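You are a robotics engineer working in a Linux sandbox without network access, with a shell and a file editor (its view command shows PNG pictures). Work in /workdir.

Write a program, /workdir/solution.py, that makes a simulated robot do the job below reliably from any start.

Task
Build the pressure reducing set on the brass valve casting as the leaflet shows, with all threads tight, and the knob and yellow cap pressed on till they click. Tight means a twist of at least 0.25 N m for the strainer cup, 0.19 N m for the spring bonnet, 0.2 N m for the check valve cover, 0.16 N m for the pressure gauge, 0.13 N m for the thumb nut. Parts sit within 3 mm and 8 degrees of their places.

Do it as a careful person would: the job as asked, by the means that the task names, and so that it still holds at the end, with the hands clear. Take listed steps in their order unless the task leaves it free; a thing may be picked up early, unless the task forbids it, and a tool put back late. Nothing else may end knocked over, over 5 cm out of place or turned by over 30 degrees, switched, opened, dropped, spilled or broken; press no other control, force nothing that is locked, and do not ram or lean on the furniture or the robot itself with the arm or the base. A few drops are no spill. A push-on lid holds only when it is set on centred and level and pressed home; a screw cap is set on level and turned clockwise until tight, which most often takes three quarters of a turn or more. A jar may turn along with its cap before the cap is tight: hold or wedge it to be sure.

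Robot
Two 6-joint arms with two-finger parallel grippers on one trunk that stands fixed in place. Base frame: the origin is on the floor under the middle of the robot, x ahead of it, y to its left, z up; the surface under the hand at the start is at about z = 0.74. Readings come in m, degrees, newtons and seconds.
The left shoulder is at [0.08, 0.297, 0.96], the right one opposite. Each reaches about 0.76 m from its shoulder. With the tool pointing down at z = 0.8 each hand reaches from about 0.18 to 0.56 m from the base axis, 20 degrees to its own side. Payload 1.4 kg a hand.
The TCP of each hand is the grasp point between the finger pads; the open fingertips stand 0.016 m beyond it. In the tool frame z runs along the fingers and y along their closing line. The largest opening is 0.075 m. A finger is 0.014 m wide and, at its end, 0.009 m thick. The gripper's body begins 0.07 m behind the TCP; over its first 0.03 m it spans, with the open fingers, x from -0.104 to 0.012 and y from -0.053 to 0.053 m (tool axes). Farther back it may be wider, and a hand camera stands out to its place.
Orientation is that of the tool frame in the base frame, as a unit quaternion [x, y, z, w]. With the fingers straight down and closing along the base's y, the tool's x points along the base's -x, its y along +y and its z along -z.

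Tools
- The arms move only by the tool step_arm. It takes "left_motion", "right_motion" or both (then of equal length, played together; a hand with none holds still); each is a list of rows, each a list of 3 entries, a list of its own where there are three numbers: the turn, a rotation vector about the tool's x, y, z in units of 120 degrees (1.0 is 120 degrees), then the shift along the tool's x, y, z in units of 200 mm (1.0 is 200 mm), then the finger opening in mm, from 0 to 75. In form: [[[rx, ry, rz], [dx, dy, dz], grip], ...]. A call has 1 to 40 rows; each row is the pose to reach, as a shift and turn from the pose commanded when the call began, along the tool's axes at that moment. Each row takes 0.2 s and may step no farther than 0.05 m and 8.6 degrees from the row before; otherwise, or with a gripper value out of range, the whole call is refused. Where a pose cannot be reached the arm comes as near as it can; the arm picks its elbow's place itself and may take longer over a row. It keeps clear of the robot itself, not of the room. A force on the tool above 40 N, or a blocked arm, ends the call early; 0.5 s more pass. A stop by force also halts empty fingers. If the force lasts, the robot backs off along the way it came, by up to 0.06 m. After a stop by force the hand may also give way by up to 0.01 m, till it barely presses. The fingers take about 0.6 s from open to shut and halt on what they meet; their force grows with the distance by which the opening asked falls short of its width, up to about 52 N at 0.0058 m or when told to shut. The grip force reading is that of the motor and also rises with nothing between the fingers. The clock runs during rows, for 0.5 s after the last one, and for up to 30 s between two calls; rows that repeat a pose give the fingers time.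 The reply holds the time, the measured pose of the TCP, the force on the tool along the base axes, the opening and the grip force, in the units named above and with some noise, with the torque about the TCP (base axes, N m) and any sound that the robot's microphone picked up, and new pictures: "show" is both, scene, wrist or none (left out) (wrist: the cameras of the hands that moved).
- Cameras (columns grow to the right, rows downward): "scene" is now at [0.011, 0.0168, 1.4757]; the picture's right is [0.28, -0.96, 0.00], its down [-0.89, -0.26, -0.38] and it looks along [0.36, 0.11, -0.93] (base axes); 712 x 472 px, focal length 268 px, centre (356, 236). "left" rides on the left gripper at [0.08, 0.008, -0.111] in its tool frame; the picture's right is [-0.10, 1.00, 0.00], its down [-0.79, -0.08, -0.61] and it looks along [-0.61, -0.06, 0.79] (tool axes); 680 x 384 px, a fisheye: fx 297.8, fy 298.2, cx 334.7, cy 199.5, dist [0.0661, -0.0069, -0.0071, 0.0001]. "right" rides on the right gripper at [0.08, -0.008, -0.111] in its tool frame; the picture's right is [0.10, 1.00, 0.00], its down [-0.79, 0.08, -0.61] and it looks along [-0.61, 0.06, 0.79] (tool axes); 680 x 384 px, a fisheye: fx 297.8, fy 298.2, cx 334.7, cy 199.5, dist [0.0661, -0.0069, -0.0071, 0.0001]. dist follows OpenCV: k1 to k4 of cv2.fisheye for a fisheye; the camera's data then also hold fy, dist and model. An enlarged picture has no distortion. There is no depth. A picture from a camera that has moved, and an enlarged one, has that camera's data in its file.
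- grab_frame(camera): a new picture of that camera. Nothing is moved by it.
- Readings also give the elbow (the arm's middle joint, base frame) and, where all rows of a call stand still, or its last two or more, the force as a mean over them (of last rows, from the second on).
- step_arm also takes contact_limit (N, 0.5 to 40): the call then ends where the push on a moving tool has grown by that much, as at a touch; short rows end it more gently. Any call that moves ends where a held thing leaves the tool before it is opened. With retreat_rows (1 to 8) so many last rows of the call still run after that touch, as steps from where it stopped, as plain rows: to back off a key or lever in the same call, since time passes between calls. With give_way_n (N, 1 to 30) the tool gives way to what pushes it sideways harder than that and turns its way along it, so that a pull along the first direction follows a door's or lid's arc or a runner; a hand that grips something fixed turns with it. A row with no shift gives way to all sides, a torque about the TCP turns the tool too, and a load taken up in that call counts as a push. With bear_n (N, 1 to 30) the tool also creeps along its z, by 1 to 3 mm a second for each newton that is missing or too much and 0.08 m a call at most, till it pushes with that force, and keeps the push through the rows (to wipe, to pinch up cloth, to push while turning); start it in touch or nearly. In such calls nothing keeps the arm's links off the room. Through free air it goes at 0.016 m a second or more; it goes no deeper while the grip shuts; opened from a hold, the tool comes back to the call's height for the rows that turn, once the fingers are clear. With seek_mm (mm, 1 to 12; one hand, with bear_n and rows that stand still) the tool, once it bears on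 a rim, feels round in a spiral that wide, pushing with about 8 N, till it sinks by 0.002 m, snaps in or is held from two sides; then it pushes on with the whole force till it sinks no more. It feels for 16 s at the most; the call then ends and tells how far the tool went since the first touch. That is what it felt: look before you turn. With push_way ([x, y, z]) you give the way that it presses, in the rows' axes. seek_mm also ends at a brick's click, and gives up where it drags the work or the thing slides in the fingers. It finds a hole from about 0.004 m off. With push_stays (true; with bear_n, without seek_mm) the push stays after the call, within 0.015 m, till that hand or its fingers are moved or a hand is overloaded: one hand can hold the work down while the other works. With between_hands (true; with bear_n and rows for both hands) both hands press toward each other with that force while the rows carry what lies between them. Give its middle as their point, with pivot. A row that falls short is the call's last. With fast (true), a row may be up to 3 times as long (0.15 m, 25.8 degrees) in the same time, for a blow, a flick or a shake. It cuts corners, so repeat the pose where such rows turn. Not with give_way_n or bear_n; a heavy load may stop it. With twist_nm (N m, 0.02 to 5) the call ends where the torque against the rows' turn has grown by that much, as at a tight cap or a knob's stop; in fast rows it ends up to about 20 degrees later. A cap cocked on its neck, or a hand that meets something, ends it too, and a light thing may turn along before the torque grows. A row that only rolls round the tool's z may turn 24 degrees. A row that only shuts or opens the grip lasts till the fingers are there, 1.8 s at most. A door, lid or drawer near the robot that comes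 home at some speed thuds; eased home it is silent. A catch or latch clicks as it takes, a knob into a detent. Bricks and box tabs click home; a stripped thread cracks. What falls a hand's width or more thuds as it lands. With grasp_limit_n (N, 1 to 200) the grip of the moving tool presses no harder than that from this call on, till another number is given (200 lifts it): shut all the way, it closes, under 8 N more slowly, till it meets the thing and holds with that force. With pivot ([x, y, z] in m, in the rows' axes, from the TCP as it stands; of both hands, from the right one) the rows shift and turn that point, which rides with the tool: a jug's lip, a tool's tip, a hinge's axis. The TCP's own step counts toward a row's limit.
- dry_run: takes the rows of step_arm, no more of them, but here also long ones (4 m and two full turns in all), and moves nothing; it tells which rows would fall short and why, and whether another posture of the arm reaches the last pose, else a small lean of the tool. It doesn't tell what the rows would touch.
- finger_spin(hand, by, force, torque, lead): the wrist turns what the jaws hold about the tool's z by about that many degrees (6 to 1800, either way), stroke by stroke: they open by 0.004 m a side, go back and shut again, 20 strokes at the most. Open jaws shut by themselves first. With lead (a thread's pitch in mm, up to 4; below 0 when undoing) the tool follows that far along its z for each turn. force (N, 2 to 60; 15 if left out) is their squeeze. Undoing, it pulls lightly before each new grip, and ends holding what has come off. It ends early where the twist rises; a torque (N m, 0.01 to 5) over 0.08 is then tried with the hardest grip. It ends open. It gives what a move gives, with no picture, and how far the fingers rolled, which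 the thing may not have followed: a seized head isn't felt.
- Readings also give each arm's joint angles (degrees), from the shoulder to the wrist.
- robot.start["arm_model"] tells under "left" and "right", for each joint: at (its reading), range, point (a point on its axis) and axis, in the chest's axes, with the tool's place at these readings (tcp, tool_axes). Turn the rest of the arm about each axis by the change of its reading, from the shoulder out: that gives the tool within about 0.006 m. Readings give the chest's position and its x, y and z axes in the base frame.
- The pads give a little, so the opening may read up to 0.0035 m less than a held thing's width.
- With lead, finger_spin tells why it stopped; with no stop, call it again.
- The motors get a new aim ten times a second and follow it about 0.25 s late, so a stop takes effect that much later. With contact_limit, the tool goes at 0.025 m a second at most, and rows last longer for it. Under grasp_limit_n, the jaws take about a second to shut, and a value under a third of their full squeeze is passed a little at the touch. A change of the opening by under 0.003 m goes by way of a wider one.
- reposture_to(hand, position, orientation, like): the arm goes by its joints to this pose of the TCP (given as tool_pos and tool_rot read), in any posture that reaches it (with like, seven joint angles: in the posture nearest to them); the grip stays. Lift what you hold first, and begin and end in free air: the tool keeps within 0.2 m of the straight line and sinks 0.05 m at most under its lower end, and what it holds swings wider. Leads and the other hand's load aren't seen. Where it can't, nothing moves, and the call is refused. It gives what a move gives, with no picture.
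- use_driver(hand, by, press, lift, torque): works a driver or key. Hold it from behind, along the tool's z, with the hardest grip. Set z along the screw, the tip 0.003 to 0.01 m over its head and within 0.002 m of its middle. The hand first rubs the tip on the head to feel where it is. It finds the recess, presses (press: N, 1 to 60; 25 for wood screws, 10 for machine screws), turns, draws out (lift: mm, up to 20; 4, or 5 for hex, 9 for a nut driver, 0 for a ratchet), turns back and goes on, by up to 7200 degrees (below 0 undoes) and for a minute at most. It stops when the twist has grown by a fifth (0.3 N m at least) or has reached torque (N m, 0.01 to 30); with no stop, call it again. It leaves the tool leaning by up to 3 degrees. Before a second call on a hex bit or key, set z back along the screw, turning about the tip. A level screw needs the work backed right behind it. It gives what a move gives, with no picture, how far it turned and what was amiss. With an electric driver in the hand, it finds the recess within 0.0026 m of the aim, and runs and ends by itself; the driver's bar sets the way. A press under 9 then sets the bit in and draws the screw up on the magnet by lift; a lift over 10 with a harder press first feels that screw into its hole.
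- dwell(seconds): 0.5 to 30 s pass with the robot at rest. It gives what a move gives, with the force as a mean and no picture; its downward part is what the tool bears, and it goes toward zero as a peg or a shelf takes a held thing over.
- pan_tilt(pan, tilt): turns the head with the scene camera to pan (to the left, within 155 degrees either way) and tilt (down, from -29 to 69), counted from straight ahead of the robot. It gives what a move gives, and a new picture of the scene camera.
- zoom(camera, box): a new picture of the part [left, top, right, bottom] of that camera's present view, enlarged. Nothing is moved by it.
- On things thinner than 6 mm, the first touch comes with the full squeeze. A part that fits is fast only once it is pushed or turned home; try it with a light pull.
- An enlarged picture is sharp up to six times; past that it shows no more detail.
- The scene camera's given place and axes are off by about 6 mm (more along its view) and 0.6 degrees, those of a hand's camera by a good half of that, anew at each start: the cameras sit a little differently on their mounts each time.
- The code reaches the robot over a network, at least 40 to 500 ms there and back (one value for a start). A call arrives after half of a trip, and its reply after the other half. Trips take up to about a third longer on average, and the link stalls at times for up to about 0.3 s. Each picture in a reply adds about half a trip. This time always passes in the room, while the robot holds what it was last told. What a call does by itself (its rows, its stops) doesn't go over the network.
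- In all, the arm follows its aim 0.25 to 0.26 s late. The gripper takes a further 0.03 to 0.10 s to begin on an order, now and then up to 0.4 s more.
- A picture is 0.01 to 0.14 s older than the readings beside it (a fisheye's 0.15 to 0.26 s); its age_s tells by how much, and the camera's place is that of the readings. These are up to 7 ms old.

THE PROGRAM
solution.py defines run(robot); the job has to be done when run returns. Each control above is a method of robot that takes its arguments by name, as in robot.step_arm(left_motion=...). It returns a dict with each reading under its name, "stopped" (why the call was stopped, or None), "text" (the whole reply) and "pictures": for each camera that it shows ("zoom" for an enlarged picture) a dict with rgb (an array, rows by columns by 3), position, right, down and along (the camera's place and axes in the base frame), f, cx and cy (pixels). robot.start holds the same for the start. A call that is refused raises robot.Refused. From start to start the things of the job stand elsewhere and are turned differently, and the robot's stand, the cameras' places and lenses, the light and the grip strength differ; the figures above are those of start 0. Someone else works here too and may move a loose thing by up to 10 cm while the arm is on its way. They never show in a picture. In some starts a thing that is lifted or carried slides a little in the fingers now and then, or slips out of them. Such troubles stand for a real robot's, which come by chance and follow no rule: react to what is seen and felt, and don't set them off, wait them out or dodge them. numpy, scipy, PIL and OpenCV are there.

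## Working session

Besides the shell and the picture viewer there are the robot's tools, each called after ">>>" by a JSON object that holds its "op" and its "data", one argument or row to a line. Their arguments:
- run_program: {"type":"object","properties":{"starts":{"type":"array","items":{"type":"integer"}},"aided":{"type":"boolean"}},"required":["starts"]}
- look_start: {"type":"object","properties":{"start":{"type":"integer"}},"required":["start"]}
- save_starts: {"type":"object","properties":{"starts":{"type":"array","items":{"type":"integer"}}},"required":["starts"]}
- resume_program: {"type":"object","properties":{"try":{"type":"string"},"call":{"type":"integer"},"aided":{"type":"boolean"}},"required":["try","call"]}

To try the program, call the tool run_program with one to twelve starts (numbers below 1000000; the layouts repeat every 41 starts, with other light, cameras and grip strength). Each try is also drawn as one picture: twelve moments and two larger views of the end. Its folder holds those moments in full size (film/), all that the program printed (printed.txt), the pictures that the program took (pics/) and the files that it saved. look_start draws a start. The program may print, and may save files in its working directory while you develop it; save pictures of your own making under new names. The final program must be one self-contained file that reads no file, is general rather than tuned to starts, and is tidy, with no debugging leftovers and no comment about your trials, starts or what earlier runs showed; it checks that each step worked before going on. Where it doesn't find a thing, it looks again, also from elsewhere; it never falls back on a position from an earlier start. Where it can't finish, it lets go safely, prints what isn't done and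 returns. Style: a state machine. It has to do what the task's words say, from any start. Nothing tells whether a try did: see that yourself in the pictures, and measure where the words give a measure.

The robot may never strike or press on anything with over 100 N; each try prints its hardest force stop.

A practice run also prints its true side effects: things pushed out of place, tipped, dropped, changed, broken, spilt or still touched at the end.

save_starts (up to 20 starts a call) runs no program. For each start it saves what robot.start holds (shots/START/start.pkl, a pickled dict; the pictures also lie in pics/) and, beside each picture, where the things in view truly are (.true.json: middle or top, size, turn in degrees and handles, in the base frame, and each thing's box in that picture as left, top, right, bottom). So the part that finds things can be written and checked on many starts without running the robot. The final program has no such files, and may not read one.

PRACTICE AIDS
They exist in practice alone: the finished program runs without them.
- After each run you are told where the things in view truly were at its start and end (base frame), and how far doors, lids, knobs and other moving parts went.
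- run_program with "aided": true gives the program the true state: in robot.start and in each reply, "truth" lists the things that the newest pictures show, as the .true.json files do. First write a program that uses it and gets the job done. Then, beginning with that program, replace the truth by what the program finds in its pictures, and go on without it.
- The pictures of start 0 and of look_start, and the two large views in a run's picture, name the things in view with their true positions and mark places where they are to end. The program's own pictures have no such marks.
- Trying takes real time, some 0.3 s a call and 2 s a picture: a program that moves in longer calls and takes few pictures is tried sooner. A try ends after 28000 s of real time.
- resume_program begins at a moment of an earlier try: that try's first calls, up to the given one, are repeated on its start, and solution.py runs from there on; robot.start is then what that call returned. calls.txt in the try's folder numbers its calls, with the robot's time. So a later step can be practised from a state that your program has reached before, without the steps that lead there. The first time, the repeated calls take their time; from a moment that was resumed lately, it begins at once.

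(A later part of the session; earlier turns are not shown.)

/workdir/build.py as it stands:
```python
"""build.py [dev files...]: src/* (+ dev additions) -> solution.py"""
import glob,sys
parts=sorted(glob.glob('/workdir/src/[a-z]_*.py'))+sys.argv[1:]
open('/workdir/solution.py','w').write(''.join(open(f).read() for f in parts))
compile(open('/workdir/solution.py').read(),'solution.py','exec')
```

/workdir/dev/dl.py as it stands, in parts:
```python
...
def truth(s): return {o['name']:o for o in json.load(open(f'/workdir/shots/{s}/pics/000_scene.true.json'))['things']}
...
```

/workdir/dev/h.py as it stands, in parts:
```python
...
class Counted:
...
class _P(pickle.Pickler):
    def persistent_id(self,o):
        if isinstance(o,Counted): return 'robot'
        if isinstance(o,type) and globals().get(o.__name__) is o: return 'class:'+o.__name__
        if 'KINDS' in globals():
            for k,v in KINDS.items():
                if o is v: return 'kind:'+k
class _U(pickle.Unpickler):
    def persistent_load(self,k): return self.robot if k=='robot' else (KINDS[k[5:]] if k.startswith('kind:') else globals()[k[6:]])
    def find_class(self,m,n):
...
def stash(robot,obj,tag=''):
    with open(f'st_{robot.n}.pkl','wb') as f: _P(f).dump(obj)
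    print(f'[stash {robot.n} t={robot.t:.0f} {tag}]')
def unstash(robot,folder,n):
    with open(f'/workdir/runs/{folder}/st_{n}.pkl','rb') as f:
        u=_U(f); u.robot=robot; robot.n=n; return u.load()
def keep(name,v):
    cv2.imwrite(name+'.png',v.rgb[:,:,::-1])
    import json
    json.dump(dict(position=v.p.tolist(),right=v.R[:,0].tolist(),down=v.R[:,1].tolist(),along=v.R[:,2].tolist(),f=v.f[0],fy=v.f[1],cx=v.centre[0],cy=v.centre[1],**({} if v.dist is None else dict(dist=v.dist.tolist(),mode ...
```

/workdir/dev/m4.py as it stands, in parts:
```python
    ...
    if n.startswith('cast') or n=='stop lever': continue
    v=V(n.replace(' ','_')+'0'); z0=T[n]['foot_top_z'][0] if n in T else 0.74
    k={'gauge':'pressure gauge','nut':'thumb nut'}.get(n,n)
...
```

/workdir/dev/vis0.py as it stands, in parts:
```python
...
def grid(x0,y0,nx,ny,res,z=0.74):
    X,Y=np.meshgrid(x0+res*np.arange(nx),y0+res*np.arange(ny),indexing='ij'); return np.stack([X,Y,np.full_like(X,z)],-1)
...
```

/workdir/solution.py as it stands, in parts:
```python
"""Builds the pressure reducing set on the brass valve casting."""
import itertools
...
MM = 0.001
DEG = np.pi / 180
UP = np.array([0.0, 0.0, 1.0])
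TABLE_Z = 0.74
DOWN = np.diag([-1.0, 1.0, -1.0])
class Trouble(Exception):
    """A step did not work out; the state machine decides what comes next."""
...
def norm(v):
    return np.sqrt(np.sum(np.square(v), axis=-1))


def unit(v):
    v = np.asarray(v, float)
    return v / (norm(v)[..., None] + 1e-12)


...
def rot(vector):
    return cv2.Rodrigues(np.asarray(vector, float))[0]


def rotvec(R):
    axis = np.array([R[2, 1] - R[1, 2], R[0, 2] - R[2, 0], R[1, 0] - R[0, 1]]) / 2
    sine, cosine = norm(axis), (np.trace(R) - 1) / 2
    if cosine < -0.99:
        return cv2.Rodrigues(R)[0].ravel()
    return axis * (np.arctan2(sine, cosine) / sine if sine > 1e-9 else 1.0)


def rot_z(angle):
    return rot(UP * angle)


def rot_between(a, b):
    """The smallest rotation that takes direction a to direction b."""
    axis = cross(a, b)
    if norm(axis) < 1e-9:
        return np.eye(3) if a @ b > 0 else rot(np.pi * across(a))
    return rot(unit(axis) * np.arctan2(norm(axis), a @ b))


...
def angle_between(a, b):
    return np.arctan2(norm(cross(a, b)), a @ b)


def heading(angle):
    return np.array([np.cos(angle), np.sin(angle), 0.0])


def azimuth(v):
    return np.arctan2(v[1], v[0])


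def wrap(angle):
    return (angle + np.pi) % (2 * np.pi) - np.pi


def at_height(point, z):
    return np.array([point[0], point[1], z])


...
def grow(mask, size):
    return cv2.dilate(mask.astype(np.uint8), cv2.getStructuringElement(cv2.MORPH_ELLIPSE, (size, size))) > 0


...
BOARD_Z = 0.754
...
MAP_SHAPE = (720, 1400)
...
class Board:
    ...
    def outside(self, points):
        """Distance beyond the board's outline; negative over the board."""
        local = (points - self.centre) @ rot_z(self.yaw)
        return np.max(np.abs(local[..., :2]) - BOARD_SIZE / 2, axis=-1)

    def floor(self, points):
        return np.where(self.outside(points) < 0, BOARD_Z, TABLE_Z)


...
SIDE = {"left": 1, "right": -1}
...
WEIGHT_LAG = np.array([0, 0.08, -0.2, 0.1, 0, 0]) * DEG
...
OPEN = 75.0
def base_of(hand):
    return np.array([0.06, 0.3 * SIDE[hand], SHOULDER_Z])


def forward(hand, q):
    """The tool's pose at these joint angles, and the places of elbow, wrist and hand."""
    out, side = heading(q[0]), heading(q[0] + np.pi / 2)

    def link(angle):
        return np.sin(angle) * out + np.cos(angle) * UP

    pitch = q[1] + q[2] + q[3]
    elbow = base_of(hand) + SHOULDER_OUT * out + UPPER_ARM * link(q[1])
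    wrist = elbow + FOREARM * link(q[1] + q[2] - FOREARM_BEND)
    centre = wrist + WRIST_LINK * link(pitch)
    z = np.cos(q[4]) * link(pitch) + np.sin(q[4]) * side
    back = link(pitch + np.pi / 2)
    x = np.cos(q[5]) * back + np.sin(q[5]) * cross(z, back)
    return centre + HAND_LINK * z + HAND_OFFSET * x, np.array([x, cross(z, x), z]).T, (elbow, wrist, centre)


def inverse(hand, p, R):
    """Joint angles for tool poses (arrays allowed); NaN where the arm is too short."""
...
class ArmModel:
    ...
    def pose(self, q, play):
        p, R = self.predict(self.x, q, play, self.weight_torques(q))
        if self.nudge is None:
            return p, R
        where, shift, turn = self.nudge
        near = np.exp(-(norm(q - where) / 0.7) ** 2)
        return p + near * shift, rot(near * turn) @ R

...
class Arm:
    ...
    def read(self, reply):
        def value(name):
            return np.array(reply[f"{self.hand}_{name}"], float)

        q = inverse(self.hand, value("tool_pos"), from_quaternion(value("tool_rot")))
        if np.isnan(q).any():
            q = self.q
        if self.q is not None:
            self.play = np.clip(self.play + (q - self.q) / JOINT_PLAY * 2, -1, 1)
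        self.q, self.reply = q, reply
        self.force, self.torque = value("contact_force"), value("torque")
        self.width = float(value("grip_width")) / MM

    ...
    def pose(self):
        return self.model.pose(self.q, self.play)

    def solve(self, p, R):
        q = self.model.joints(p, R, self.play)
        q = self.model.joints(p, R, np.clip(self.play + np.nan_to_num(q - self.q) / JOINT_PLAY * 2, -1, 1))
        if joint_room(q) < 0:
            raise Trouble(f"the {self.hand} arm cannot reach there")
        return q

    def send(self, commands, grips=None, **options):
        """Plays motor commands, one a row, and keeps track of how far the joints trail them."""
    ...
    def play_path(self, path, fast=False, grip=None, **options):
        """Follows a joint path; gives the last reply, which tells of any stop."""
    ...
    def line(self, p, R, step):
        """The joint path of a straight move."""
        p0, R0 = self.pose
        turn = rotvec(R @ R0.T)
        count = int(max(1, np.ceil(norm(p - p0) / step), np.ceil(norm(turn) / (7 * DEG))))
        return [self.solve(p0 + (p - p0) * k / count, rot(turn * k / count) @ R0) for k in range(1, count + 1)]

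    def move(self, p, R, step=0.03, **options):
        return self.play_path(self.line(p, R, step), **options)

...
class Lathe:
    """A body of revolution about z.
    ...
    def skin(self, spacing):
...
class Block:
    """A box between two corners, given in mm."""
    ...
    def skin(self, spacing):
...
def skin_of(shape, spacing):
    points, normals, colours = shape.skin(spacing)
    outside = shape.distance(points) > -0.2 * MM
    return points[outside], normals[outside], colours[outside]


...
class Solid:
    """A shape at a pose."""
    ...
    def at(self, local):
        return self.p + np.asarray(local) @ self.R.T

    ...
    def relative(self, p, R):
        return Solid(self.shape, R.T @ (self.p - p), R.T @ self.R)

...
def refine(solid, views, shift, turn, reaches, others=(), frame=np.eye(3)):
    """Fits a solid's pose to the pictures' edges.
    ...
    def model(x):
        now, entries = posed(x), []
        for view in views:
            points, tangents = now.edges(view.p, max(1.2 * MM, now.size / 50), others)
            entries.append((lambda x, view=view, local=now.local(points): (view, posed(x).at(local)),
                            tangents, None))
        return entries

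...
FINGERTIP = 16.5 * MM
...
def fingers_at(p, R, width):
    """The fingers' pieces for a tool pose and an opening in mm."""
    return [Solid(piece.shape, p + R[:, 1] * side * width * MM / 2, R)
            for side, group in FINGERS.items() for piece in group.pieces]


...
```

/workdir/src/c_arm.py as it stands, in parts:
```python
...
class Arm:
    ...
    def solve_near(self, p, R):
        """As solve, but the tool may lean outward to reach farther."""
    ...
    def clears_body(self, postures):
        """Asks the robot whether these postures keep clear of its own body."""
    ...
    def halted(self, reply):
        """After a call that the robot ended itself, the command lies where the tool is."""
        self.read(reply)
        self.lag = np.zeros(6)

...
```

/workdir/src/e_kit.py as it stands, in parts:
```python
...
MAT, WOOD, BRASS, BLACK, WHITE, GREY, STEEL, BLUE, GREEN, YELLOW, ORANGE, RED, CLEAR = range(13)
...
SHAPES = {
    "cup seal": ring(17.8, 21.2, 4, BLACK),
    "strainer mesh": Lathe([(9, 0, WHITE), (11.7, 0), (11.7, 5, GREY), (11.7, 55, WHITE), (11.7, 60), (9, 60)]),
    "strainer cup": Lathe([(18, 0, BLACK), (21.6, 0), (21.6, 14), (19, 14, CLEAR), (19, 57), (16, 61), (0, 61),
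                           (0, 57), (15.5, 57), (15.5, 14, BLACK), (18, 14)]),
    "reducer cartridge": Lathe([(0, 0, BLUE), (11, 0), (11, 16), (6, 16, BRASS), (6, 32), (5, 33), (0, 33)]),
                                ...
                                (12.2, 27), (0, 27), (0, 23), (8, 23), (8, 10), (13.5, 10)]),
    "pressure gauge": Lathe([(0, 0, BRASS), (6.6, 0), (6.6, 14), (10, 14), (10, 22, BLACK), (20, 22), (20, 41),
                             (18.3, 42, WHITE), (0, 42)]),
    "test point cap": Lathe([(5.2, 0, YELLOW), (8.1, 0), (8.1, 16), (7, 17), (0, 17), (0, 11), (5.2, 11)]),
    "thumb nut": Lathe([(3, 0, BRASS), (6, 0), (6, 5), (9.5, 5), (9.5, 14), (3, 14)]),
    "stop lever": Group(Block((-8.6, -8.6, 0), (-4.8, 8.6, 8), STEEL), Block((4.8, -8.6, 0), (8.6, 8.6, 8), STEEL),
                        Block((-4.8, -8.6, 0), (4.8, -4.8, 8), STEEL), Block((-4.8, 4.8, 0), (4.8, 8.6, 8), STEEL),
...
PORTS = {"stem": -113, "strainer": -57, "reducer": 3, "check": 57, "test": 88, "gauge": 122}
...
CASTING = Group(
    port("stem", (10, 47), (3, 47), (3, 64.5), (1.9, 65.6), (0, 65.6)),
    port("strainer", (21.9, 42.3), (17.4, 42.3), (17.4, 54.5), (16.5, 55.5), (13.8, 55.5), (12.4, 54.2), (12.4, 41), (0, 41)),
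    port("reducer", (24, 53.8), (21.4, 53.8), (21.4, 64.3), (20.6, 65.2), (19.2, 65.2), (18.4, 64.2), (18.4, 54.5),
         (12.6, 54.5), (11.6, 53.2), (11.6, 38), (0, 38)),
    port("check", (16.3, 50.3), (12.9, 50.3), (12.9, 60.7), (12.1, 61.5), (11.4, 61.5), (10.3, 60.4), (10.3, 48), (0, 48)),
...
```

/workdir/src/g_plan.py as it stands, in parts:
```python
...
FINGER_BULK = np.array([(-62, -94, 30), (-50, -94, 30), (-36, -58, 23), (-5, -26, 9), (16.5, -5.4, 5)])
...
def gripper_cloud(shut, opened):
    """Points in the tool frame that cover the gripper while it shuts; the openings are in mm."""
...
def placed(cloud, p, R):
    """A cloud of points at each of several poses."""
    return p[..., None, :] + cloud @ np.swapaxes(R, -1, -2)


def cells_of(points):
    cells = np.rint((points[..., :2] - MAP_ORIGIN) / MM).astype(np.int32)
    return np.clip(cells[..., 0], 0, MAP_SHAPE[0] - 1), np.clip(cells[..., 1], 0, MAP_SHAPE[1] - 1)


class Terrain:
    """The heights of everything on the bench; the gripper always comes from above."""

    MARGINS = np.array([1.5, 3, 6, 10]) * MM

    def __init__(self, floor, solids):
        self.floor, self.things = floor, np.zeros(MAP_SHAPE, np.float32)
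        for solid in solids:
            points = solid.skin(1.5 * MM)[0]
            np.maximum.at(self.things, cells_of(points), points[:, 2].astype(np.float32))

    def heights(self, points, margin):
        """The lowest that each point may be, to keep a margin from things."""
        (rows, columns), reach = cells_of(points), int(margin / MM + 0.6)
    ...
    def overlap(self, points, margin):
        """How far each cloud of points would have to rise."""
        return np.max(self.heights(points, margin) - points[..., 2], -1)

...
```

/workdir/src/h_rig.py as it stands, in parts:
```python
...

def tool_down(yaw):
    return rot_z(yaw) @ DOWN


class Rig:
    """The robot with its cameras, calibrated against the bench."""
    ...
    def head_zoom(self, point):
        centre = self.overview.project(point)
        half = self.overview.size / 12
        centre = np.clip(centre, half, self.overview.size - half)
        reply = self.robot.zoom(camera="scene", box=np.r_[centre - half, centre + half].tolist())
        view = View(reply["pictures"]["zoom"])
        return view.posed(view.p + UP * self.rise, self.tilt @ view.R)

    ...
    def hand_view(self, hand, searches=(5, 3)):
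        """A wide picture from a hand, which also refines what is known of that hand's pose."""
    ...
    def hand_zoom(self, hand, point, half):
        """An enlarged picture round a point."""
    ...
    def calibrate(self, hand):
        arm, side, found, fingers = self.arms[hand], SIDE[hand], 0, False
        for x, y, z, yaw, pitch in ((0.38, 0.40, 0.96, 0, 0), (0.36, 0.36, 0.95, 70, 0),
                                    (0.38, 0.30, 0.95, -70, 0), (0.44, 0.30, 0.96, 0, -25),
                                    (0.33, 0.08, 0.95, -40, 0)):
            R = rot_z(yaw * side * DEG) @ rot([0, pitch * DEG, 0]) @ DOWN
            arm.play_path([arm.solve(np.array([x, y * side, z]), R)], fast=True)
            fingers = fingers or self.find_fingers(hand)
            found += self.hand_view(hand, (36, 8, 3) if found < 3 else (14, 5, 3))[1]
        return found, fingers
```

```bash
cd /workdir; cat >> src/e_kit.py <<'EOF'


class Kind:
    """What is known of a part; heights are in mm above the casting's feet.

    seat: where its foot ends up. mouth: where its foot can first catch on something.
    tip: how far above its foot the fingertips hold it for fitting. fix: how it is made fast.
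    """

    def __init__(self, name, port, seat, mouth, tip, fix=None, torque=0.0, either_way=False):
        self.name, self.shape, self.port = name, SHAPES[name], PORTS[port] * MM
        self.seat, self.mouth, self.tip = seat * MM, mouth * MM, tip * MM
        self.fix, self.torque, self.either_way = fix, torque, either_way
        self.round = isinstance(self.shape, Lathe)

    @cached_property
    def points(self):
        return skin_of(self.shape, 1.5 * MM)[0]

    @cached_property
    def height(self):
        return self.points[:, 2].max()

    @cached_property
    def diameter(self):
        return 2 * self.points[:, 1].max()


KINDS = {kind.name: kind for kind in (
    Kind("cup seal", "strainer", 42.3, 55.5, 0, either_way=True),
    Kind("strainer mesh", "strainer", 41, 55.5, 38, either_way=True),
    Kind("strainer cup", "strainer", 46, 55.5, 36, "screw", 0.25),
    Kind("reducer cartridge", "reducer", 38, 54.5, 20),
    Kind("diaphragm", "reducer", 54.5, 71, 5),
    Kind("slip ring", "reducer", 58, 65.2, 4.5, either_way=True),
    Kind("coil spring", "reducer", 58, 69, 22, either_way=True),
    Kind("spring plate", "reducer", 92, 98, 9.8),
    Kind("spring bonnet", "reducer", 54, 65.2, 40, "screw", 0.19),
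    Kind("setting knob", "reducer", 117, 127, 3, "click"),
    Kind("fibre washer", "check", 50.3, 61.5, 0, either_way=True),
    Kind("check valve", "check", 48, 61.5, 23),
    Kind("check valve cover", "check", 54, 61.5, 3, "screw", 0.2),
    Kind("pressure gauge", "gauge", 40, 51.5, 24, "screw", 0.16),
    Kind("test point cap", "test", 45.1, 55.4, 4, "click"),
    Kind("stop lever", "stem", 47, 65.6, 1),
    Kind("thumb nut", "stem", 55, 65.6, 4, "screw", 0.13))}


def peg(x, y, radius, height):
    return Solid(Lathe([(0, 0, WOOD), (radius, 0), (radius, height), (0, height)]), (x * MM, y * MM, 0))


PEGS = [peg(100, 140, 12, 10), peg(-38, 140, 19, 13), peg(-38, 70, 14, 10), peg(-38, -70, 14, 13),
        peg(30, 70, 14, 11), peg(100, -140, 11, 13),
        Solid(Block((-116, 14, 0), (-88, 26, 10), WOOD)), Solid(Block((-116, 62, 0), (-88, 69, 10), WOOD))]
EOF
cat >> src/g_plan.py <<'EOF'


LEAN_LIMITS = (-48 * DEG, 36 * DEG)


def tool_turn(yaw, lean=0.0):
    """The tool pointing down; a lean below zero lowers its camera side."""
    return rot_z(yaw) @ rot([0, lean, 0]) @ DOWN


def pad_contact(kind, lean, point, depth):
    """The width at which the pads meet a part, and the length along which they touch it.

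    The point of the part lies between the pads at this depth from the fingertips.
    """
    local = (kind.points - point) @ tool_turn(0, lean) + UP * (FINGERTIP - depth)
    back = np.interp(local[:, 2] / MM, FINGER_BULK[:, 0], FINGER_BULK[:, 1]) * MM
    between = kind.points[(local[:, 2] < FINGERTIP) & (local[:, 0] < 5.4 * MM) & (local[:, 0] > back)]
    if not len(between):
        return 0.0, 0.0
    half = np.abs(between[:, 1]).max()
    touched = between[np.abs(between[:, 1]) > half - 0.3 * MM]
    if kind.round:
        touched = touched[np.abs(touched[:, 0]) < 2 * MM]
    return 2 * half, np.ptp(touched[:, 2]) if len(touched) else 0.0


@lru_cache(maxsize=None)
def pinches(kind, lean, final):
    """Ways to hold a part with the tool leaning against its axis: (cost, point, depth, width)."""
    if not kind.round:
        options = [(np.array([x, 0, 5]) * MM, 4 * MM, cost) for x, cost in ((0, 0), (36, 1 if final else -1))]
    elif final:
        options = [(UP * (kind.tip + 2 * MM), 2 * MM, 0)]
    else:
        options = [(UP * h, depth, abs(h - kind.height / 2) / (20 * MM))
                   for h in np.arange(2 * MM, kind.height, 2 * MM) for depth in np.array([2, 5, 9]) * MM]
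    found = []
    for point, depth, cost in options:
        width, length = pad_contact(kind, lean, point, depth)
        if final or length > 1.5 * MM:
            found.append((cost + 3 * np.exp(-length / (5 * MM)) * (not final) + 0.5 * (depth < 3 * MM),
                          point, depth, width))
    kept = []
    for option in sorted(found, key=lambda option: option[0]):
        if all(norm(option[1] - other[1]) > 5 * MM or option[2] != other[2] for other in kept):
            kept.append(option)
    return kept[:6]


class Grasp:
    """A way to take a part: the hand, the tool's pose in the part's frame, and the openings in mm."""

    def __init__(self, cost, hand, p, R, lean, width, opening):
        self.cost, self.hand, self.p, self.R = cost, hand, p, R
        self.lean, self.width, self.opening = lean, width, opening

    def on(self, part):
        return part.at(self.p), part.R @ self.R


def crowding(room):
    return np.where(room > 0, np.interp(room, Terrain.MARGINS, [6, 2.5, 0.6, 0]), np.inf)


def strain(arm, p, R):
    """The cost of poses near the end of an arm's reach."""
    room = arm.room(p, R)
    return np.where(room > 0.7 * DEG, 3 * np.exp(-np.maximum(room, 0) / (4 * DEG)), np.inf)


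def blocked_view(terrain, arm, p, R, target):
    """Whether something stands between the hand's camera and a point."""
    eye = p + R @ arm.mount_p
    sight = target + (eye - target)[:, None] * np.linspace(0.1, 0.9, 24)[:, None]
    return terrain.overlap(sight, 5 * MM) > 0


def find_grasps(arm, kind, part, terrain, lean, final=False):
    """All clear grasps with the tool at this lean against the part's axis."""
    turns = np.arange(0, 2 * np.pi, 7.5 * DEG if kind.round else np.pi)
    local_R = np.array([tool_turn(turn, lean) for turn in turns])
    R = part.R @ local_R
    pitch = np.arctan2(R[:, 2, 0], -R[:, 2, 2])
    sound = (np.abs(R[:, 2, 1]) < 0.3) & (pitch > LEAN_LIMITS[0] - 3 * DEG) & (pitch < LEAN_LIMITS[1] + 3 * DEG)
    if not sound.any():
        return []
    grasps, own = [], Terrain(terrain.level, [part])
    for cost, point, depth, width in pinches(kind, lean, final):
        local_p = point - local_R[:, :, 2] * (FINGERTIP - depth)
        p = part.at(local_p)
        base = cost + strain(arm, p, R) + np.abs(pitch) / (30 * DEG) + np.abs(R[:, 2, 1]) * 5
        index = np.flatnonzero(sound & np.isfinite(base))
        if not len(index):
            continue
        base = base[index] + 2 * blocked_view(terrain, arm, p[index] + UP * 0.04, R[index], part.middle)
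        base += 0.3 * np.abs(inverse(arm.hand, p[index], R[index])[:, 5])
        shut, widest = round(width / MM), round(kind.diameter / MM)
        for opening in {min(w, 74) for w in (shut + 8, shut + 16, widest + 14)}:
            total = base + crowding(terrain.room(placed(gripper_cloud(shut, opening), p[index], R[index])))
            total += crowding(own.room(placed(gripper_cloud(opening, opening), p[index], R[index]))) / 2
            grasps += [Grasp(c, arm.hand, local_p[k], local_R[k], lean, width / MM, opening)
                       for c, k in zip(total, index) if np.isfinite(c)]
    return grasps
EOF
python3 - <<'EOF'
s=open('/workdir/src/g_plan.py').read()
s=s.replace('''    MARGINS = np.array([1.5, 3, 6, 10]) * MM
''','''    MARGINS = np.array([1.5, 3, 6, 10]) * MM
    level = np.broadcast_to(np.float32(0), MAP_SHAPE)
''')
open('/workdir/src/g_plan.py','w').write(s)
s=open('/workdir/src/h_rig.py').read()
s=s.replace('''def tool_down(yaw):
    return rot_z(yaw) @ DOWN


''','').replace("tool_down(","tool_turn(").replace("R = rot_z(yaw * side * DEG) @ rot([0, pitch * DEG, 0]) @ DOWN","R = tool_turn(yaw * side * DEG, pitch * DEG)")
open('/workdir/src/h_rig.py','w').write(s)
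EOF
cat > src/k_hands.py <<'EOF'


# ---------------------------------------------------------------- taking and putting down

HOME = {"left": np.array([0.30, 0.36, 0.97]), "right": np.array([0.30, -0.38, 0.97])}


class Handling:
    """Carries parts about the bench; the part in a hand is kept in that hand's tool frame."""

    def __init__(self, rig, scene):
        self.rig, self.scene = rig, scene
        self.arm = self.kind = self.held = None
        self.width = 0.0

    # ---- moving

    def carried(self):
        return self.held.carried(*self.arm.pose)

    def bulk(self, arm):
        cloud = gripper_cloud(0, int(max(arm.width, arm.grip) / 5 + 1) * 5)[::3]
        return np.r_[cloud, self.held.skin(4 * MM)[0]] if self.held and arm is self.arm else cloud

    def travel(self, arm, p, R, grip=None):
        """Rises, crosses above everything in the way, and comes down to a pose."""
        terrain, cloud, (start_p, start_R) = self.scene.terrain(), self.bulk(arm), arm.pose
        level = min(start_p[2], p[2])
        for _ in range(5):
            first = arm.solve_near(at_height(start_p, max(start_p[2], level)), start_R)
            last = arm.solve_near(at_height(p, max(p[2], level)), R)
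            crossing = np.linspace(first, last, int(np.abs(last - first).max() / (6 * DEG)) + 2)
            poses = [arm.model.pose(q, arm.play) for q in crossing]
            need = terrain.overlap(placed(cloud, *map(np.array, zip(*poses))), 16 * MM)
            if need.max() < 0:
                break
            level = max(pose[0][2] + lift for pose, lift in zip(poses, need) if lift >= 0) + 4 * MM
        path = [arm.solve_near(at_height(start_p, z), start_R) for z in np.arange(start_p[2], level, 0.025)[1:]]
        path += [first] * (len(path) > 0 or level > start_p[2]) + [last]
        self.follow(arm, path, fast=True, grip=grip)
        if level > p[2]:
            heights = np.linspace(level, p[2], int((level - p[2]) / 0.03) + 2)[1:]
            self.follow(arm, [arm.solve_near(at_height(p, z), R) for z in heights])

    def follow(self, arm, path, **options):
        """Follows a path through free air."""
        reply = arm.play_path(path, **options)
        if reply["stopped"]:
            raise Trouble(f"the {arm.hand} arm was stopped: {reply['stopped']}")
        if np.abs(arm.q - path[-1]).max() > 4 * DEG:
            raise Trouble(f"the {arm.hand} arm fell short")

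    def shift(self, arm, p, R, step=0.02):
        self.follow(arm, arm.line(p, R, step))

    def retire(self, hand):
        arm = self.rig.arms[hand]
        if norm(arm.pose[0][:2] - HOME[hand][:2]) > 0.06 and arm.pose[0][1] * SIDE[hand] < HOME[hand][1] * SIDE[hand]:
            self.travel(arm, HOME[hand], tool_turn(0))

    def make_way(self, hand, point):
        """Sends the other arm home if it is near where this hand is going."""
        other = "left" if hand == "right" else "right"
        there = self.rig.arms[other].pose[0]
        if norm((there - point)[:2]) < 0.36 or there[1] * SIDE[other] < 0.15:
            self.retire(other)

    def first_clear(self, options, pose_of):
        """The cheapest option whose pose the arm reaches, clear of the robot's own body."""
        refused = []
        for option in sorted(options, key=lambda option: option.cost):
            arm, (p, R) = self.rig.arms[option.hand], pose_of(option)
            if any(hand == option.hand and norm(p - P) < 0.03 and norm(rotvec(R @ Q.T)) < 12 * DEG
                   for hand, P, Q in refused):
                continue
            try:
                postures = [arm.solve_near(p + UP * 0.07, R), arm.solve(p + UP * 0.01, R), arm.solve(p, R)]
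            except Trouble:
                continue
            self.make_way(option.hand, p)
            if arm.clears_body(postures):
                return option
            refused.append((option.hand, p, R))
            if len(refused) > 25:
                break
        return None

    # ---- planning

    def final_grasp(self, kind):
        """A grasp by which the right hand can fit the part, if there is one as it stands."""
        part = self.scene.loose[kind.name]
        if part.axis[2] < np.cos(6 * DEG):
            return None
        grasps = find_grasps(self.rig.arms["right"], kind, part, self.scene.terrain(kind.name), 0.0, True)
        return self.first_clear([g for g in grasps if g.cost < 7], lambda grasp: grasp.on(part))

    def plan_transfer(self, kind):
        """A grasp and a place that leave the part better to take: more upright, freer or nearer."""
        part, terrain = self.scene.loose[kind.name], self.scene.terrain(kind.name)
        now = round(angle_between(part.axis, UP) / (np.pi / 2))
        spots = self.scene.free_spots(terrain)
        for quarters, gentle in itertools.product(range(now + 1), (True, False)):
            grasps = []
            for lean in np.arange(-180, 180, 6) * DEG:
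                pitch, rest = rest_pitch(lean, quarters)
                if rest > (kind.name == "pressure gauge" and quarters == 0 and 5 or 10) * DEG:
                    continue
                if gentle != (abs(pitch) < 13 * DEG):
                    continue
                for arm in self.rig.arms.values():
                    for grasp in find_grasps(arm, kind, part, terrain, lean):
                        grasp.cost += rest / (4 * DEG) + abs(pitch) / (30 * DEG)
                        grasps.append(grasp)
            if gentle and now == quarters == 0 and min([g.cost for g in grasps], default=np.inf) > 8:
                continue
            while grasp := self.first_clear(grasps, lambda grasp: grasp.on(part)):
                held = part.relative(*grasp.on(part))
                if self.plan_put(self.rig.arms[grasp.hand], held, grasp.width, quarters, terrain, spots):
                    return grasp, quarters
                grasps = [g for g in grasps if (g.hand, g.lean) != (grasp.hand, grasp.lean)]
        raise Trouble(f"no way was found to take the {kind.name}")

    def plan_put(self, arm, held, width, quarters, terrain, spots):
        """Where to put down what a hand holds, so many quarter turns from upright."""
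        pitch = rest_pitch(np.arctan2(-held.axis[0], -held.axis[2]), quarters)[0]
        R = np.array([tool_turn(yaw, pitch) for yaw in np.arange(0, 360, 15) * DEG])
        fingers, load = gripper_cloud(round(width), round(width) + 12), held.skin(3 * MM)[0]
        cloud = np.r_[fingers, load]
        sink = np.min(cloud @ R[0, 2])
        options = []
        for cost, spot in spots[arm.hand]:
            p = spot - (R @ held.middle) * [1, 1, 0] - UP * sink
            total = cost + strain(arm, p, R) + 0.3 * np.abs(np.nan_to_num(inverse(arm.hand, p, R)[:, 5]))
            index = np.flatnonzero(np.isfinite(total))
            if len(index):
                total = total[index] + 2 * crowding(terrain.room(placed(cloud, p[index], R[index])))
                if not self.kind_is_round(held):
                    total += 2 * (1 + (R[index] @ held.R[:, 0]) @ self.scene.casting.R[:, 0] * 0)
                options += [Grasp(c, arm.hand, p[k], R[k], pitch, width, width + 12)
                            for c, k in zip(total, index) if np.isfinite(c)]
        return self.first_clear(options, lambda option: (option.p, option.R))

    @staticmethod
    def kind_is_round(held):
        return isinstance(held.shape, Lathe)

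    # ---- doing

    def pick(self, kind, grasp, force):
        arm, part = self.rig.arms[grasp.hand], self.scene.loose[kind.name]
        p, R = grasp.on(part)
        self.make_way(arm.hand, p)
        above = max(part.skin(3 * MM)[0][:, 2].max() + FINGERTIP - p[2], 0)
        self.travel(arm, p + UP * (above + 22 * MM), R, grip=grasp.opening)
        found = self.scene.look_at(arm, kind)
        if kind.round:
            found = Solid(found.shape, found.p, rot_between(part.axis, found.axis) @ part.R)
        p, R = grasp.on(found)
        self.follow(arm, [arm.solve_near(p + UP * (above + 6 * MM), R)])
        if above > 8 * MM:
            self.shift(arm, p + UP * 6 * MM, R, 0.012)
        self.shift(arm, p + UP * 2.5 * MM, R)
        arm.play_path([arm.solve(p, R)])
        self.miss = (arm.pose[0] - p) @ R / MM
        arm.send([arm.q + arm.lag], [0], grasp_limit_n=force)
        self.arm, self.kind, self.width = arm, kind, arm.width
        self.held = found.relative(*arm.pose)
        self.held.p[1] -= self.held.at(grasp.p)[1]
        del self.scene.loose[kind.name]
        self.follow(arm, [arm.solve_near(p + UP * z, R) for z in (0.008, 0.018, 0.03)])

    def look_at_held(self):
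        arm, (p, R) = self.arm, self.arm.pose
        part = self.carried()
        view = self.rig.hand_zoom(arm.hand, part.middle, part.size + 8 * MM)
        part, share = refine(part, [view], np.array([2, 0.3, 1.5]) * MM, [0.01, 0.06, 0.01],
                             (3, 2, 1, 0.6, 0.4), fingers_at(p, R, arm.width), R)
        self.held = part.relative(p, R)
        return view, share

    def put_down(self, quarters):
        arm, kind, terrain = self.arm, self.kind, self.scene.terrain()
        place = self.plan_put(arm, self.held, self.width, quarters, terrain, self.scene.free_spots(terrain))
        if not place:
            raise Trouble(f"no place was found for the {kind.name}")
        self.travel(arm, place.p + UP * 0.025, place.R)
        self.rig.hand_view(arm.hand)
        self.shift(arm, place.p + UP * 5 * MM, place.R)
        arm.move(place.p - UP * 5 * MM, place.R, step=0.004, contact_limit=5)
        part = self.carried()
        arm.send([arm.q + arm.lag], [min(self.width + 12, OPEN)])
        self.held = None
        self.scene.loose[kind.name] = self.scene.settled(kind, part, quarters)
        p, R = arm.pose
        rise = max(part.skin(3 * MM)[0][:, 2].max() + FINGERTIP - p[2], 0) + 0.02
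        self.follow(arm, [arm.solve_near(p + UP * z, R) for z in np.linspace(0, rise, 5)[1:]])


def rest_pitch(lean, quarters):
    """The tool's pitch for putting down a part held at this lean, and how far the part must then tip."""
    wishes = wrap(lean + np.array([-1, 1]) * quarters * np.pi / 2)
    pitches = np.clip(wishes, *LEAN_LIMITS)
    best = np.argmin(np.abs(wishes - pitches) + 0.01 * np.abs(pitches))
    return pitches[best], abs(wishes[best] - pitches[best])
EOF
cat > src/j_scene.py <<'EOF'


# ---------------------------------------------------------------- where things are

class Scene:
    """What is known of the things on the bench."""

    def __init__(self, rig):
        self.rig, self.loose, self.fitted, self.casting = rig, {}, {}, None
        board = rig.board
        self.floor = board.floor(rig.mat.grid).astype(np.float32)
        self.pegs = [peg.carried(board.centre, rot_z(board.yaw)) for peg in PEGS]
        on_board = board.outside(rig.mat.grid)
        on_mat = cv2.morphologyEx((rig.mat.weight > 0).astype(np.uint8), cv2.MORPH_CLOSE, np.ones((9, 9)))
        self.flat = (on_board < -3 * MM) | ((on_board > 3 * MM) & (on_mat > 0))

    def built(self):
        return [part.carried(self.casting.p, self.casting.R) for part in self.fitted.values()]

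    def solids(self, without=None):
        pegs = self.pegs
        if without in self.loose and KINDS[without].round:
            pegs = [peg for peg in pegs if norm((peg.middle - self.loose[without].p)[:2]) > 4 * MM]
        return [self.casting, *self.built(), *pegs, *[p for name, p in self.loose.items() if name != without]]

    def terrain(self, without=None):
        return Terrain(self.floor, self.solids(without))

    def free_spots(self, terrain):
        """For each hand, the best places to put a part down: (cost, point)."""
        level, free = (cv2.distanceTransform(mask.astype(np.uint8), cv2.DIST_L2, 3)[::8, ::8].ravel() * MM
                       for mask in (self.flat, ~grow(terrain.things > 0, 3) & (self.floor < BOARD_Z + MM)))
        points = np.c_[self.rig.mat.grid[::8, ::8, :2].reshape(-1, 2), self.floor[::8, ::8].ravel()]
        cost = (np.interp(level, [0.012, 0.025, 0.04], [30, 3, 0]) + np.interp(free, [0.025, 0.045, 0.08], [30, 3, 0])
                + np.interp(points[:, 0], [0.2, 0.3], [4, 0]))
        reach = {hand: norm((points - base_of(hand))[:, :2]) for hand in SIDE}
        cost += np.interp(reach["right"], [0.44, 0.48, 0.52], [0, 2, 12])
        spots = {}
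        for hand in SIDE:
            total = cost + np.interp(reach[hand], [0.2, 0.26, 0.43, 0.48, 0.53], [30, 0, 0, 2, 30])
            spots[hand] = []
            while len(spots[hand]) < 8 and total.min() < 25:
                best = points[total.argmin()]
                spots[hand].append((total.min(), best))
                total = np.where(norm(points - best) < 0.035, np.inf, total)
        return spots

    def settled(self, kind, part, quarters):
        """Where a part that was let go will come to rest."""
        axis = (UP, unit(part.axis * [1, 1, 0]), -UP)[quarters]
        R = rot_between(part.axis, axis) @ part.R
        rested = Solid(kind.shape, part.middle - R @ part.local(part.middle), R)
        rested.p[2] += self.floor[cells_of(rested.middle)] - rested.skin(1.5 * MM)[0][:, 2].min()
        return rested

    def look_at(self, arm, kind):
        part = self.loose[kind.name]
        _, located = self.rig.hand_view(arm.hand)
        view = self.rig.hand_zoom(arm.hand, part.middle, part.size + 12 * MM)
        others = fingers_at(*arm.pose, arm.width)
        found, share = refine(part, [view], [0.004, 0.004, 0.0002], [0, 0, 0] if kind.round else [0.02, 0.02, 0.05],
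                              (5, 3, 2, 1, 0.6), others)
        self.seen = (view, found, share, located, (found.p - part.p) / MM)
        self.loose[kind.name] = found
        return found
EOF
cat > dev/x_asm.py <<'EOF'
class W: pass
LOG=[]
def log(tag,v,so,arm):
    tag=f'{len(LOG):02d}_'+tag.replace(' ','_'); keep(tag,v); LOG.append((tag,so.p,so.R,*arm.pose,arm.width)); pickle.dump(LOG,open('LOG.pkl','wb'))
def setup(robot):
    rig,T,off,tiles=unstash(robot,'012_start1',38); sc=Scene(rig)
    for a in rig.arms.values(): a.bias=WEIGHT_LAG.copy()
    sc.loose={n:Solid(SHAPES[n],at_height(np.array(o['centre'])+off,o['foot_top_z'][0])) for n,o in T.items() if n in SHAPES}
    sc.loose['stop lever']=Solid(SHAPES['stop lever'],sc.loose['stop lever'].p-[0,.024,0],rot_z(90*DEG))
    sc.loose['pressure gauge']=Solid(SHAPES['pressure gauge'],np.array([.353,-.078,.74])+off); sc.loose['thumb nut']=Solid(SHAPES['thumb nut'],np.array([.561,-.086,.74])+off)
    c=Solid(CASTING,at_height(np.array(T['valve casting']['centre'])+off,.74),rot_z(86*DEG))
    sc.casting,share=refine(c,tiles,[.003,.003,1e-4],[0,0,.02],[3,2,1,.6])
    return Handling(rig,sc)
def pick(H,kind,g,force):
    H.pick(kind,g,force); v,so,share,ok,moved=H.scene.seen; log(f'pick {kind.name}',v,so,H.arm)
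    print(f'pick {g.hand} {kind.name} c {g.cost:.1f} lean {g.lean/DEG:.0f} mat {ok} moved',moved,f'sh {share:.2f} miss',H.miss,f'w {g.width:.1f} {H.width:.1f} {H.arm.width:.1f} gf',H.arm.reply[g.hand+'_grasp_force'])
def look_held(H):
    was=H.held; v,share=H.look_at_held(); log('held '+H.kind.name,v,H.carried(),H.arm)
    print(f'  held',H.held.p*1000,'d',(H.held.p-was.p)*1000,'axis',H.held.axis[:2]/DEG,f'sh {share:.2f}')
def show(H):
    """side and under views of the held part from the left camera"""
    L,A=H.rig.arms['left'],H.arm; X=np.array([0.33,-0.10,0.96]); k=H.kind
    for j,(R,el) in enumerate(((tool_turn(-10*DEG),0),(rot([55*DEG,0,0])@tool_turn(-10*DEG),0))):
        try:
            H.travel(A,X-R@H.held.middle,R)
            if j==0:
                d=heading(-90*DEG); RL=tool_turn(-90*DEG,-52.5*DEG); H.travel(L,X-0.33*d-RL@L.mount_p,RL); H.rig.hand_view('left')
            so=H.carried(); log(f'side{j} {k.name}',H.rig.hand_zoom('left',so.middle,0.01),so,A)
        except Trouble as e: print('show',e)
    H.retire('left')
def get(H,name,force=50,look=True):
    kind=KINDS[name]
    for _ in range(3):
        g=H.final_grasp(kind)
        if g: break
        g,q=H.plan_transfer(kind); pick(H,kind,g,25); H.put_down(q)
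    pick(H,kind,g,force)
    if look: look_held(H); show(H)
def port_at(H,z,kind=None): return H.scene.casting.at([(kind or H.kind).port,0,z])
def plan_fit(H):
    k,arm,sc=H.kind,H.arm,H.scene; terrain=Terrain(sc.floor,[s for s in sc.solids()]); ys=np.arange(0,360,7.5)*DEG
    if not k.round: ys=np.array([azimuth(-sc.casting.R[:,0])-azimuth(DOWN@H.held.R[:,0])])
    R=np.array([tool_turn(y) for y in ys]); p=port_at(H,k.seat)-R@H.held.p
    cloud=gripper_cloud(round(H.width),round(H.width)+8); cloud=cloud[norm(cloud[:,:2])>0.03]
    others=Terrain(sc.floor,[sc.casting]+[b for n,b in zip(sc.fitted,sc.built()) if KINDS[n].port!=k.port]+list(sc.loose.values()))
    cost=strain(arm,p,R)+np.minimum(strain(arm,p+UP*0.06,R),5)+np.minimum(crowding(others.room(placed(cloud,p,R))),50)+0.6*np.abs(np.nan_to_num(inverse('right',p,R)[:,5]))
    cost+=3*blocked_view(others,arm,p+UP*0.03,R,port_at(H,k.mouth+.004))
    return R[cost.argmin()],cost.min(),ys[cost.argmin()]
def state(H,tag,r=None):
    arm=H.arm; so=H.carried(); d=(so.p-port_at(H,0))*1000; R=arm.pose[1]
    print(f'  {tag}',d,'tilt',so.axis[:2]/DEG,'F',arm.force,'Tz',arm.torque[2],'w',round(arm.width,1),'roll',round(arm.q[5]/DEG),(r['stopped'] or '')[-50:] if r else '',snd(r) if r else '')
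def snd(r): return [(k,v) for k,v in r.items() if k not in KEYS and v]
KEYS={'stopped','text','t','truth','pictures','chest position','chest axes','head pan, tilt'}|{h+'_'+k for h in SIDE for k in ('tool_pos','tool_rot','contact_force','torque','grip_width','grasp_force','joint angles','elbow')}
def look_port(H,tag='port'):
    k,arm,sc=H.kind,H.arm,H.scene; p,R=arm.pose
    v=H.rig.hand_zoom('right',port_at(H,k.mouth),0.07); log(tag+' '+k.name,v,sc.casting,arm)
    others=fingers_at(p,R,arm.width)+([H.carried()] if H.held else [])+sc.built(); old=port_at(H,k.mouth)
    sc.casting,share=refine(sc.casting,[v],[.003,.003,.0002],[0,0,.01],[3,2,1,.6,.4],others)
    print('  port moved',(port_at(H,k.mouth)-old)*1000,f'sh {share:.2f}')
def align(H):
    k,arm,sc=H.kind,H.arm,H.scene; R,cost,yaw=plan_fit(H)
    top=max([k.mouth]+[s.skin(3*MM)[0][:,2].max() for n,s in sc.fitted.items() if KINDS[n].port==k.port])
    print(f'  yaw {yaw/DEG:.0f} cost {cost:.1f} top {top*1000:.0f}')
    H.travel(arm,port_at(H,top+.016)-R@H.held.p,R); H.rig.hand_view('right'); look_held(H); look_port(H)
    R=rot_between(R@H.held.axis,UP)@R
    if not k.round: R=rot_z(azimuth(-sc.casting.R[:,0])-azimuth(R@H.held.R[:,0]))@R
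    G=lambda z:port_at(H,z)-R@H.held.p
    for dz in (10,6,3): H.follow(arm,[arm.solve_near(G(top+dz*MM),R)]); state(H,f'+{dz}')
    if top>k.mouth+.004:
        r=arm.move(G(k.mouth+.006),R,step=0.005,contact_limit=8); state(H,'lower',r)
        if not r['stopped']: H.follow(arm,[arm.solve_near(G(k.mouth+.003),R)]); state(H,'+3')
    return R,G
def report(H,robot,kind):
    v=H.rig.hand_zoom('right',port_at(H,kind.seat+kind.height/2,kind),0.045); log('done '+kind.name,v,H.scene.casting,H.rig.arms['right'])
    t=robot.truth.get(kind.name); c=robot.truth.get('valve casting')
    if t and c: print('  TRUE',(np.array(t['centre'])-c['centre']-kind.port*heading((c['yaw']+.3)*DEG))[:2]*1000,(np.array(t['foot_top_z'])-.74)*1000,'tilt',t['tilt'],'yaw',t['yaw'],'casting',c['centre'],c['yaw'])
def leave(H,robot):
    arm,k,sc=H.arm,H.kind,H.scene; arm.send([arm.q+arm.lag],[min(75,H.width+8)]); p,R=arm.pose; H.held=None
    sc.fitted[k.name]=Solid(k.shape,[k.port,0,k.seat],rot_z(np.pi))
    rise=max(TABLE_Z+k.seat+k.height+FINGERTIP-p[2],0)+.025
    arm.play_path([arm.solve_near(p+UP*z,R) for z in np.linspace(0,rise,6)[1:]]); report(H,robot,k)
def enter(H,goal):
    k,arm=H.kind,H.arm; R,G=align(H)
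    r=arm.move(G(goal-.001),R,step=0.003,contact_limit=6); state(H,'down',r)
    if r['stopped'] and H.carried().p[2]-TABLE_Z>max(k.mouth-.003,goal+.002):
        r=arm.send([arm.q]*3,bear_n=5,seek_mm=3); arm.halted(r); state(H,'seek',r); print('   >>',r['text'][-300:].replace('\n',' | '))
    return R,G
EOF
cat > dev/x_r.py <<'EOF'
def spin(H,robot,**kw):
    r=robot.finger_spin(hand='right',**kw); H.arm.halted(r); H.arm.grip=H.arm.width; state(H,'spun',r); print('   >>',r['text'][-400:].replace('\n',' | '))
def run(robot):
    robot=Counted(robot); H=setup(robot); A=H.rig.arms['right']
    for n,goal in (('pressure gauge',.040),('test point cap',.044),('fibre washer',.053),('check valve',.047),('check valve cover',.052),('stop lever',.046),('thumb nut',.054)):
        try:
            get(H,n); R,G=enter(H,goal); k=H.kind
            if k.fix=='screw':
                stash(robot,H,n); spin(H,robot,by=1080,force=15,torque=k.torque*1.3,lead=1.5)
            if k.fix=='click':
                for f in (8,15,25):
                    r=A.send([A.q]*6,bear_n=f); A.halted(r); state(H,f'bear {f}',r)
            leave(H,robot)
        except Trouble as e:
            print('TROUBLE',n,e)
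            if H.held: H.arm.send([H.arm.q],[75]); H.held=None
EOF
python3 - <<'EOF'
s=open('/workdir/dev/h.py').read()
s=s.replace("""            for k,v in KINDS.items():
                if o is v: return 'kind:'+k""","""            for k,v in KINDS.items():
                if o is v: return 'kind:'+k
                if o is v.shape: return 'shape:'+k
            if o is CASTING: return 'class:CASTING'""")
s=s.replace("(KINDS[k[5:]] if k.startswith('kind:') else globals()[k[6:]])","(KINDS[k[5:]] if k.startswith('kind:') else SHAPES[k[6:]] if k.startswith('shape:') else globals()[k[6:]])")
s=s.replace("""    def persistent_id(self,o):
""","""    def persistent_id(self,o):
        if isinstance(o,(int,float,str,tuple,list,dict,np.ndarray)): return None
""")
open('/workdir/dev/h.py','w').write(s)
EOF
python3 build.py dev/h.py dev/x_asm.py dev/x_r.py
cat > dev/fake.py <<'EOF'
"""offline check of the planner with a perfect fake robot"""
import runpy,time,sys
G=runpy.run_path('/workdir/solution.py'); G=G['run'].__globals__ if 0 else G
src=open('/workdir/solution.py').read(); exec(compile(src,'solution.py','exec'))
class Fake:
    Refused=Exception; start={}
    def dry_run(self,**k): return {'text':'every row is in reach'}
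robot=Counted(Fake()); H=setup(robot); H.make_way=lambda *a:None
for n,k in KINDS.items():
    t=time.time(); g=H.final_grasp(k); q=None
    if not g: g,q=H.plan_transfer(k)
    p,R=g.on(H.scene.loose[n]); print(n,g.hand,q,round(g.cost,1),round(g.lean/DEG),p*1000,round(azimuth(-R[:,0])/DEG),round(g.width,1),g.opening,round(time.time()-t,2))
print(H.scene.free_spots(H.scene.terrain()))
EOF
python3 dev/fake.py
```

```text
cup seal left 0 1.7 0 [422.36 323.62 773.5 ] 0 42.4 58 4.19
strainer mesh left 0 1.0 0 [560.36 323.62 801.5 ] 112 23.4 37 5.07
strainer cup left 0 1.6 0 [549.36 101.62 791.5 ] -135 38.0 54 2.74
reducer cartridge left 0 0.9 0 [488.36 392.62 773.5 ] 15 12.0 36 5.37
diaphragm left 0 1.0 0 [422.36 253.62 785.5 ] 0 20.0 49 5.27
slip ring left 0 1.3 0 [380.36 403.62 756.5 ] 15 35.4 51 4.7
coil spring left 0 0.3 0 [347.36 328.62 781.5 ] 7 26.3 42 6.56
spring plate right None 1.0 0 [371.36  16.62 780.3 ] 45 12.0 41 0.22
spring bonnet left 0 1.6 0 [588.36 264.62 797.5 ] -113 36.0 64 3.15
setting knob left 0 1.2 0 [546.36 397.62 759.5 ] 112 33.4 49 3.77
fibre washer left 0 1.7 0 [422.36 113.62 773.5 ] -30 32.0 48 3.96
check valve left 0 0.5 0 [395.36 185.62 779.5 ] -23 20.0 36 5.99
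check valve cover right None 1.0 0 [ 360.36 -158.38  759.5 ] 75 32.4 48 0.27
pressure gauge right None 0.8 0 [361.36 -74.38 780.5 ] 37 40.0 56 0.29
test point cap left 0 1.6 0 [308.36 239.62 761.5 ] 0 16.2 32 3.89Traceback (most recent call last):
  File "/workdir/dev/fake.py", line 11, in <module>
    if not g: g,q=H.plan_transfer(k)
                  ~~~~~~~~~~~~~~~^^^
  File "solution.py", line 1591, in plan_transfer
    raise Trouble(f"no way was found to take the {kind.name}")
Trouble: no way was found to take the stop lever
```

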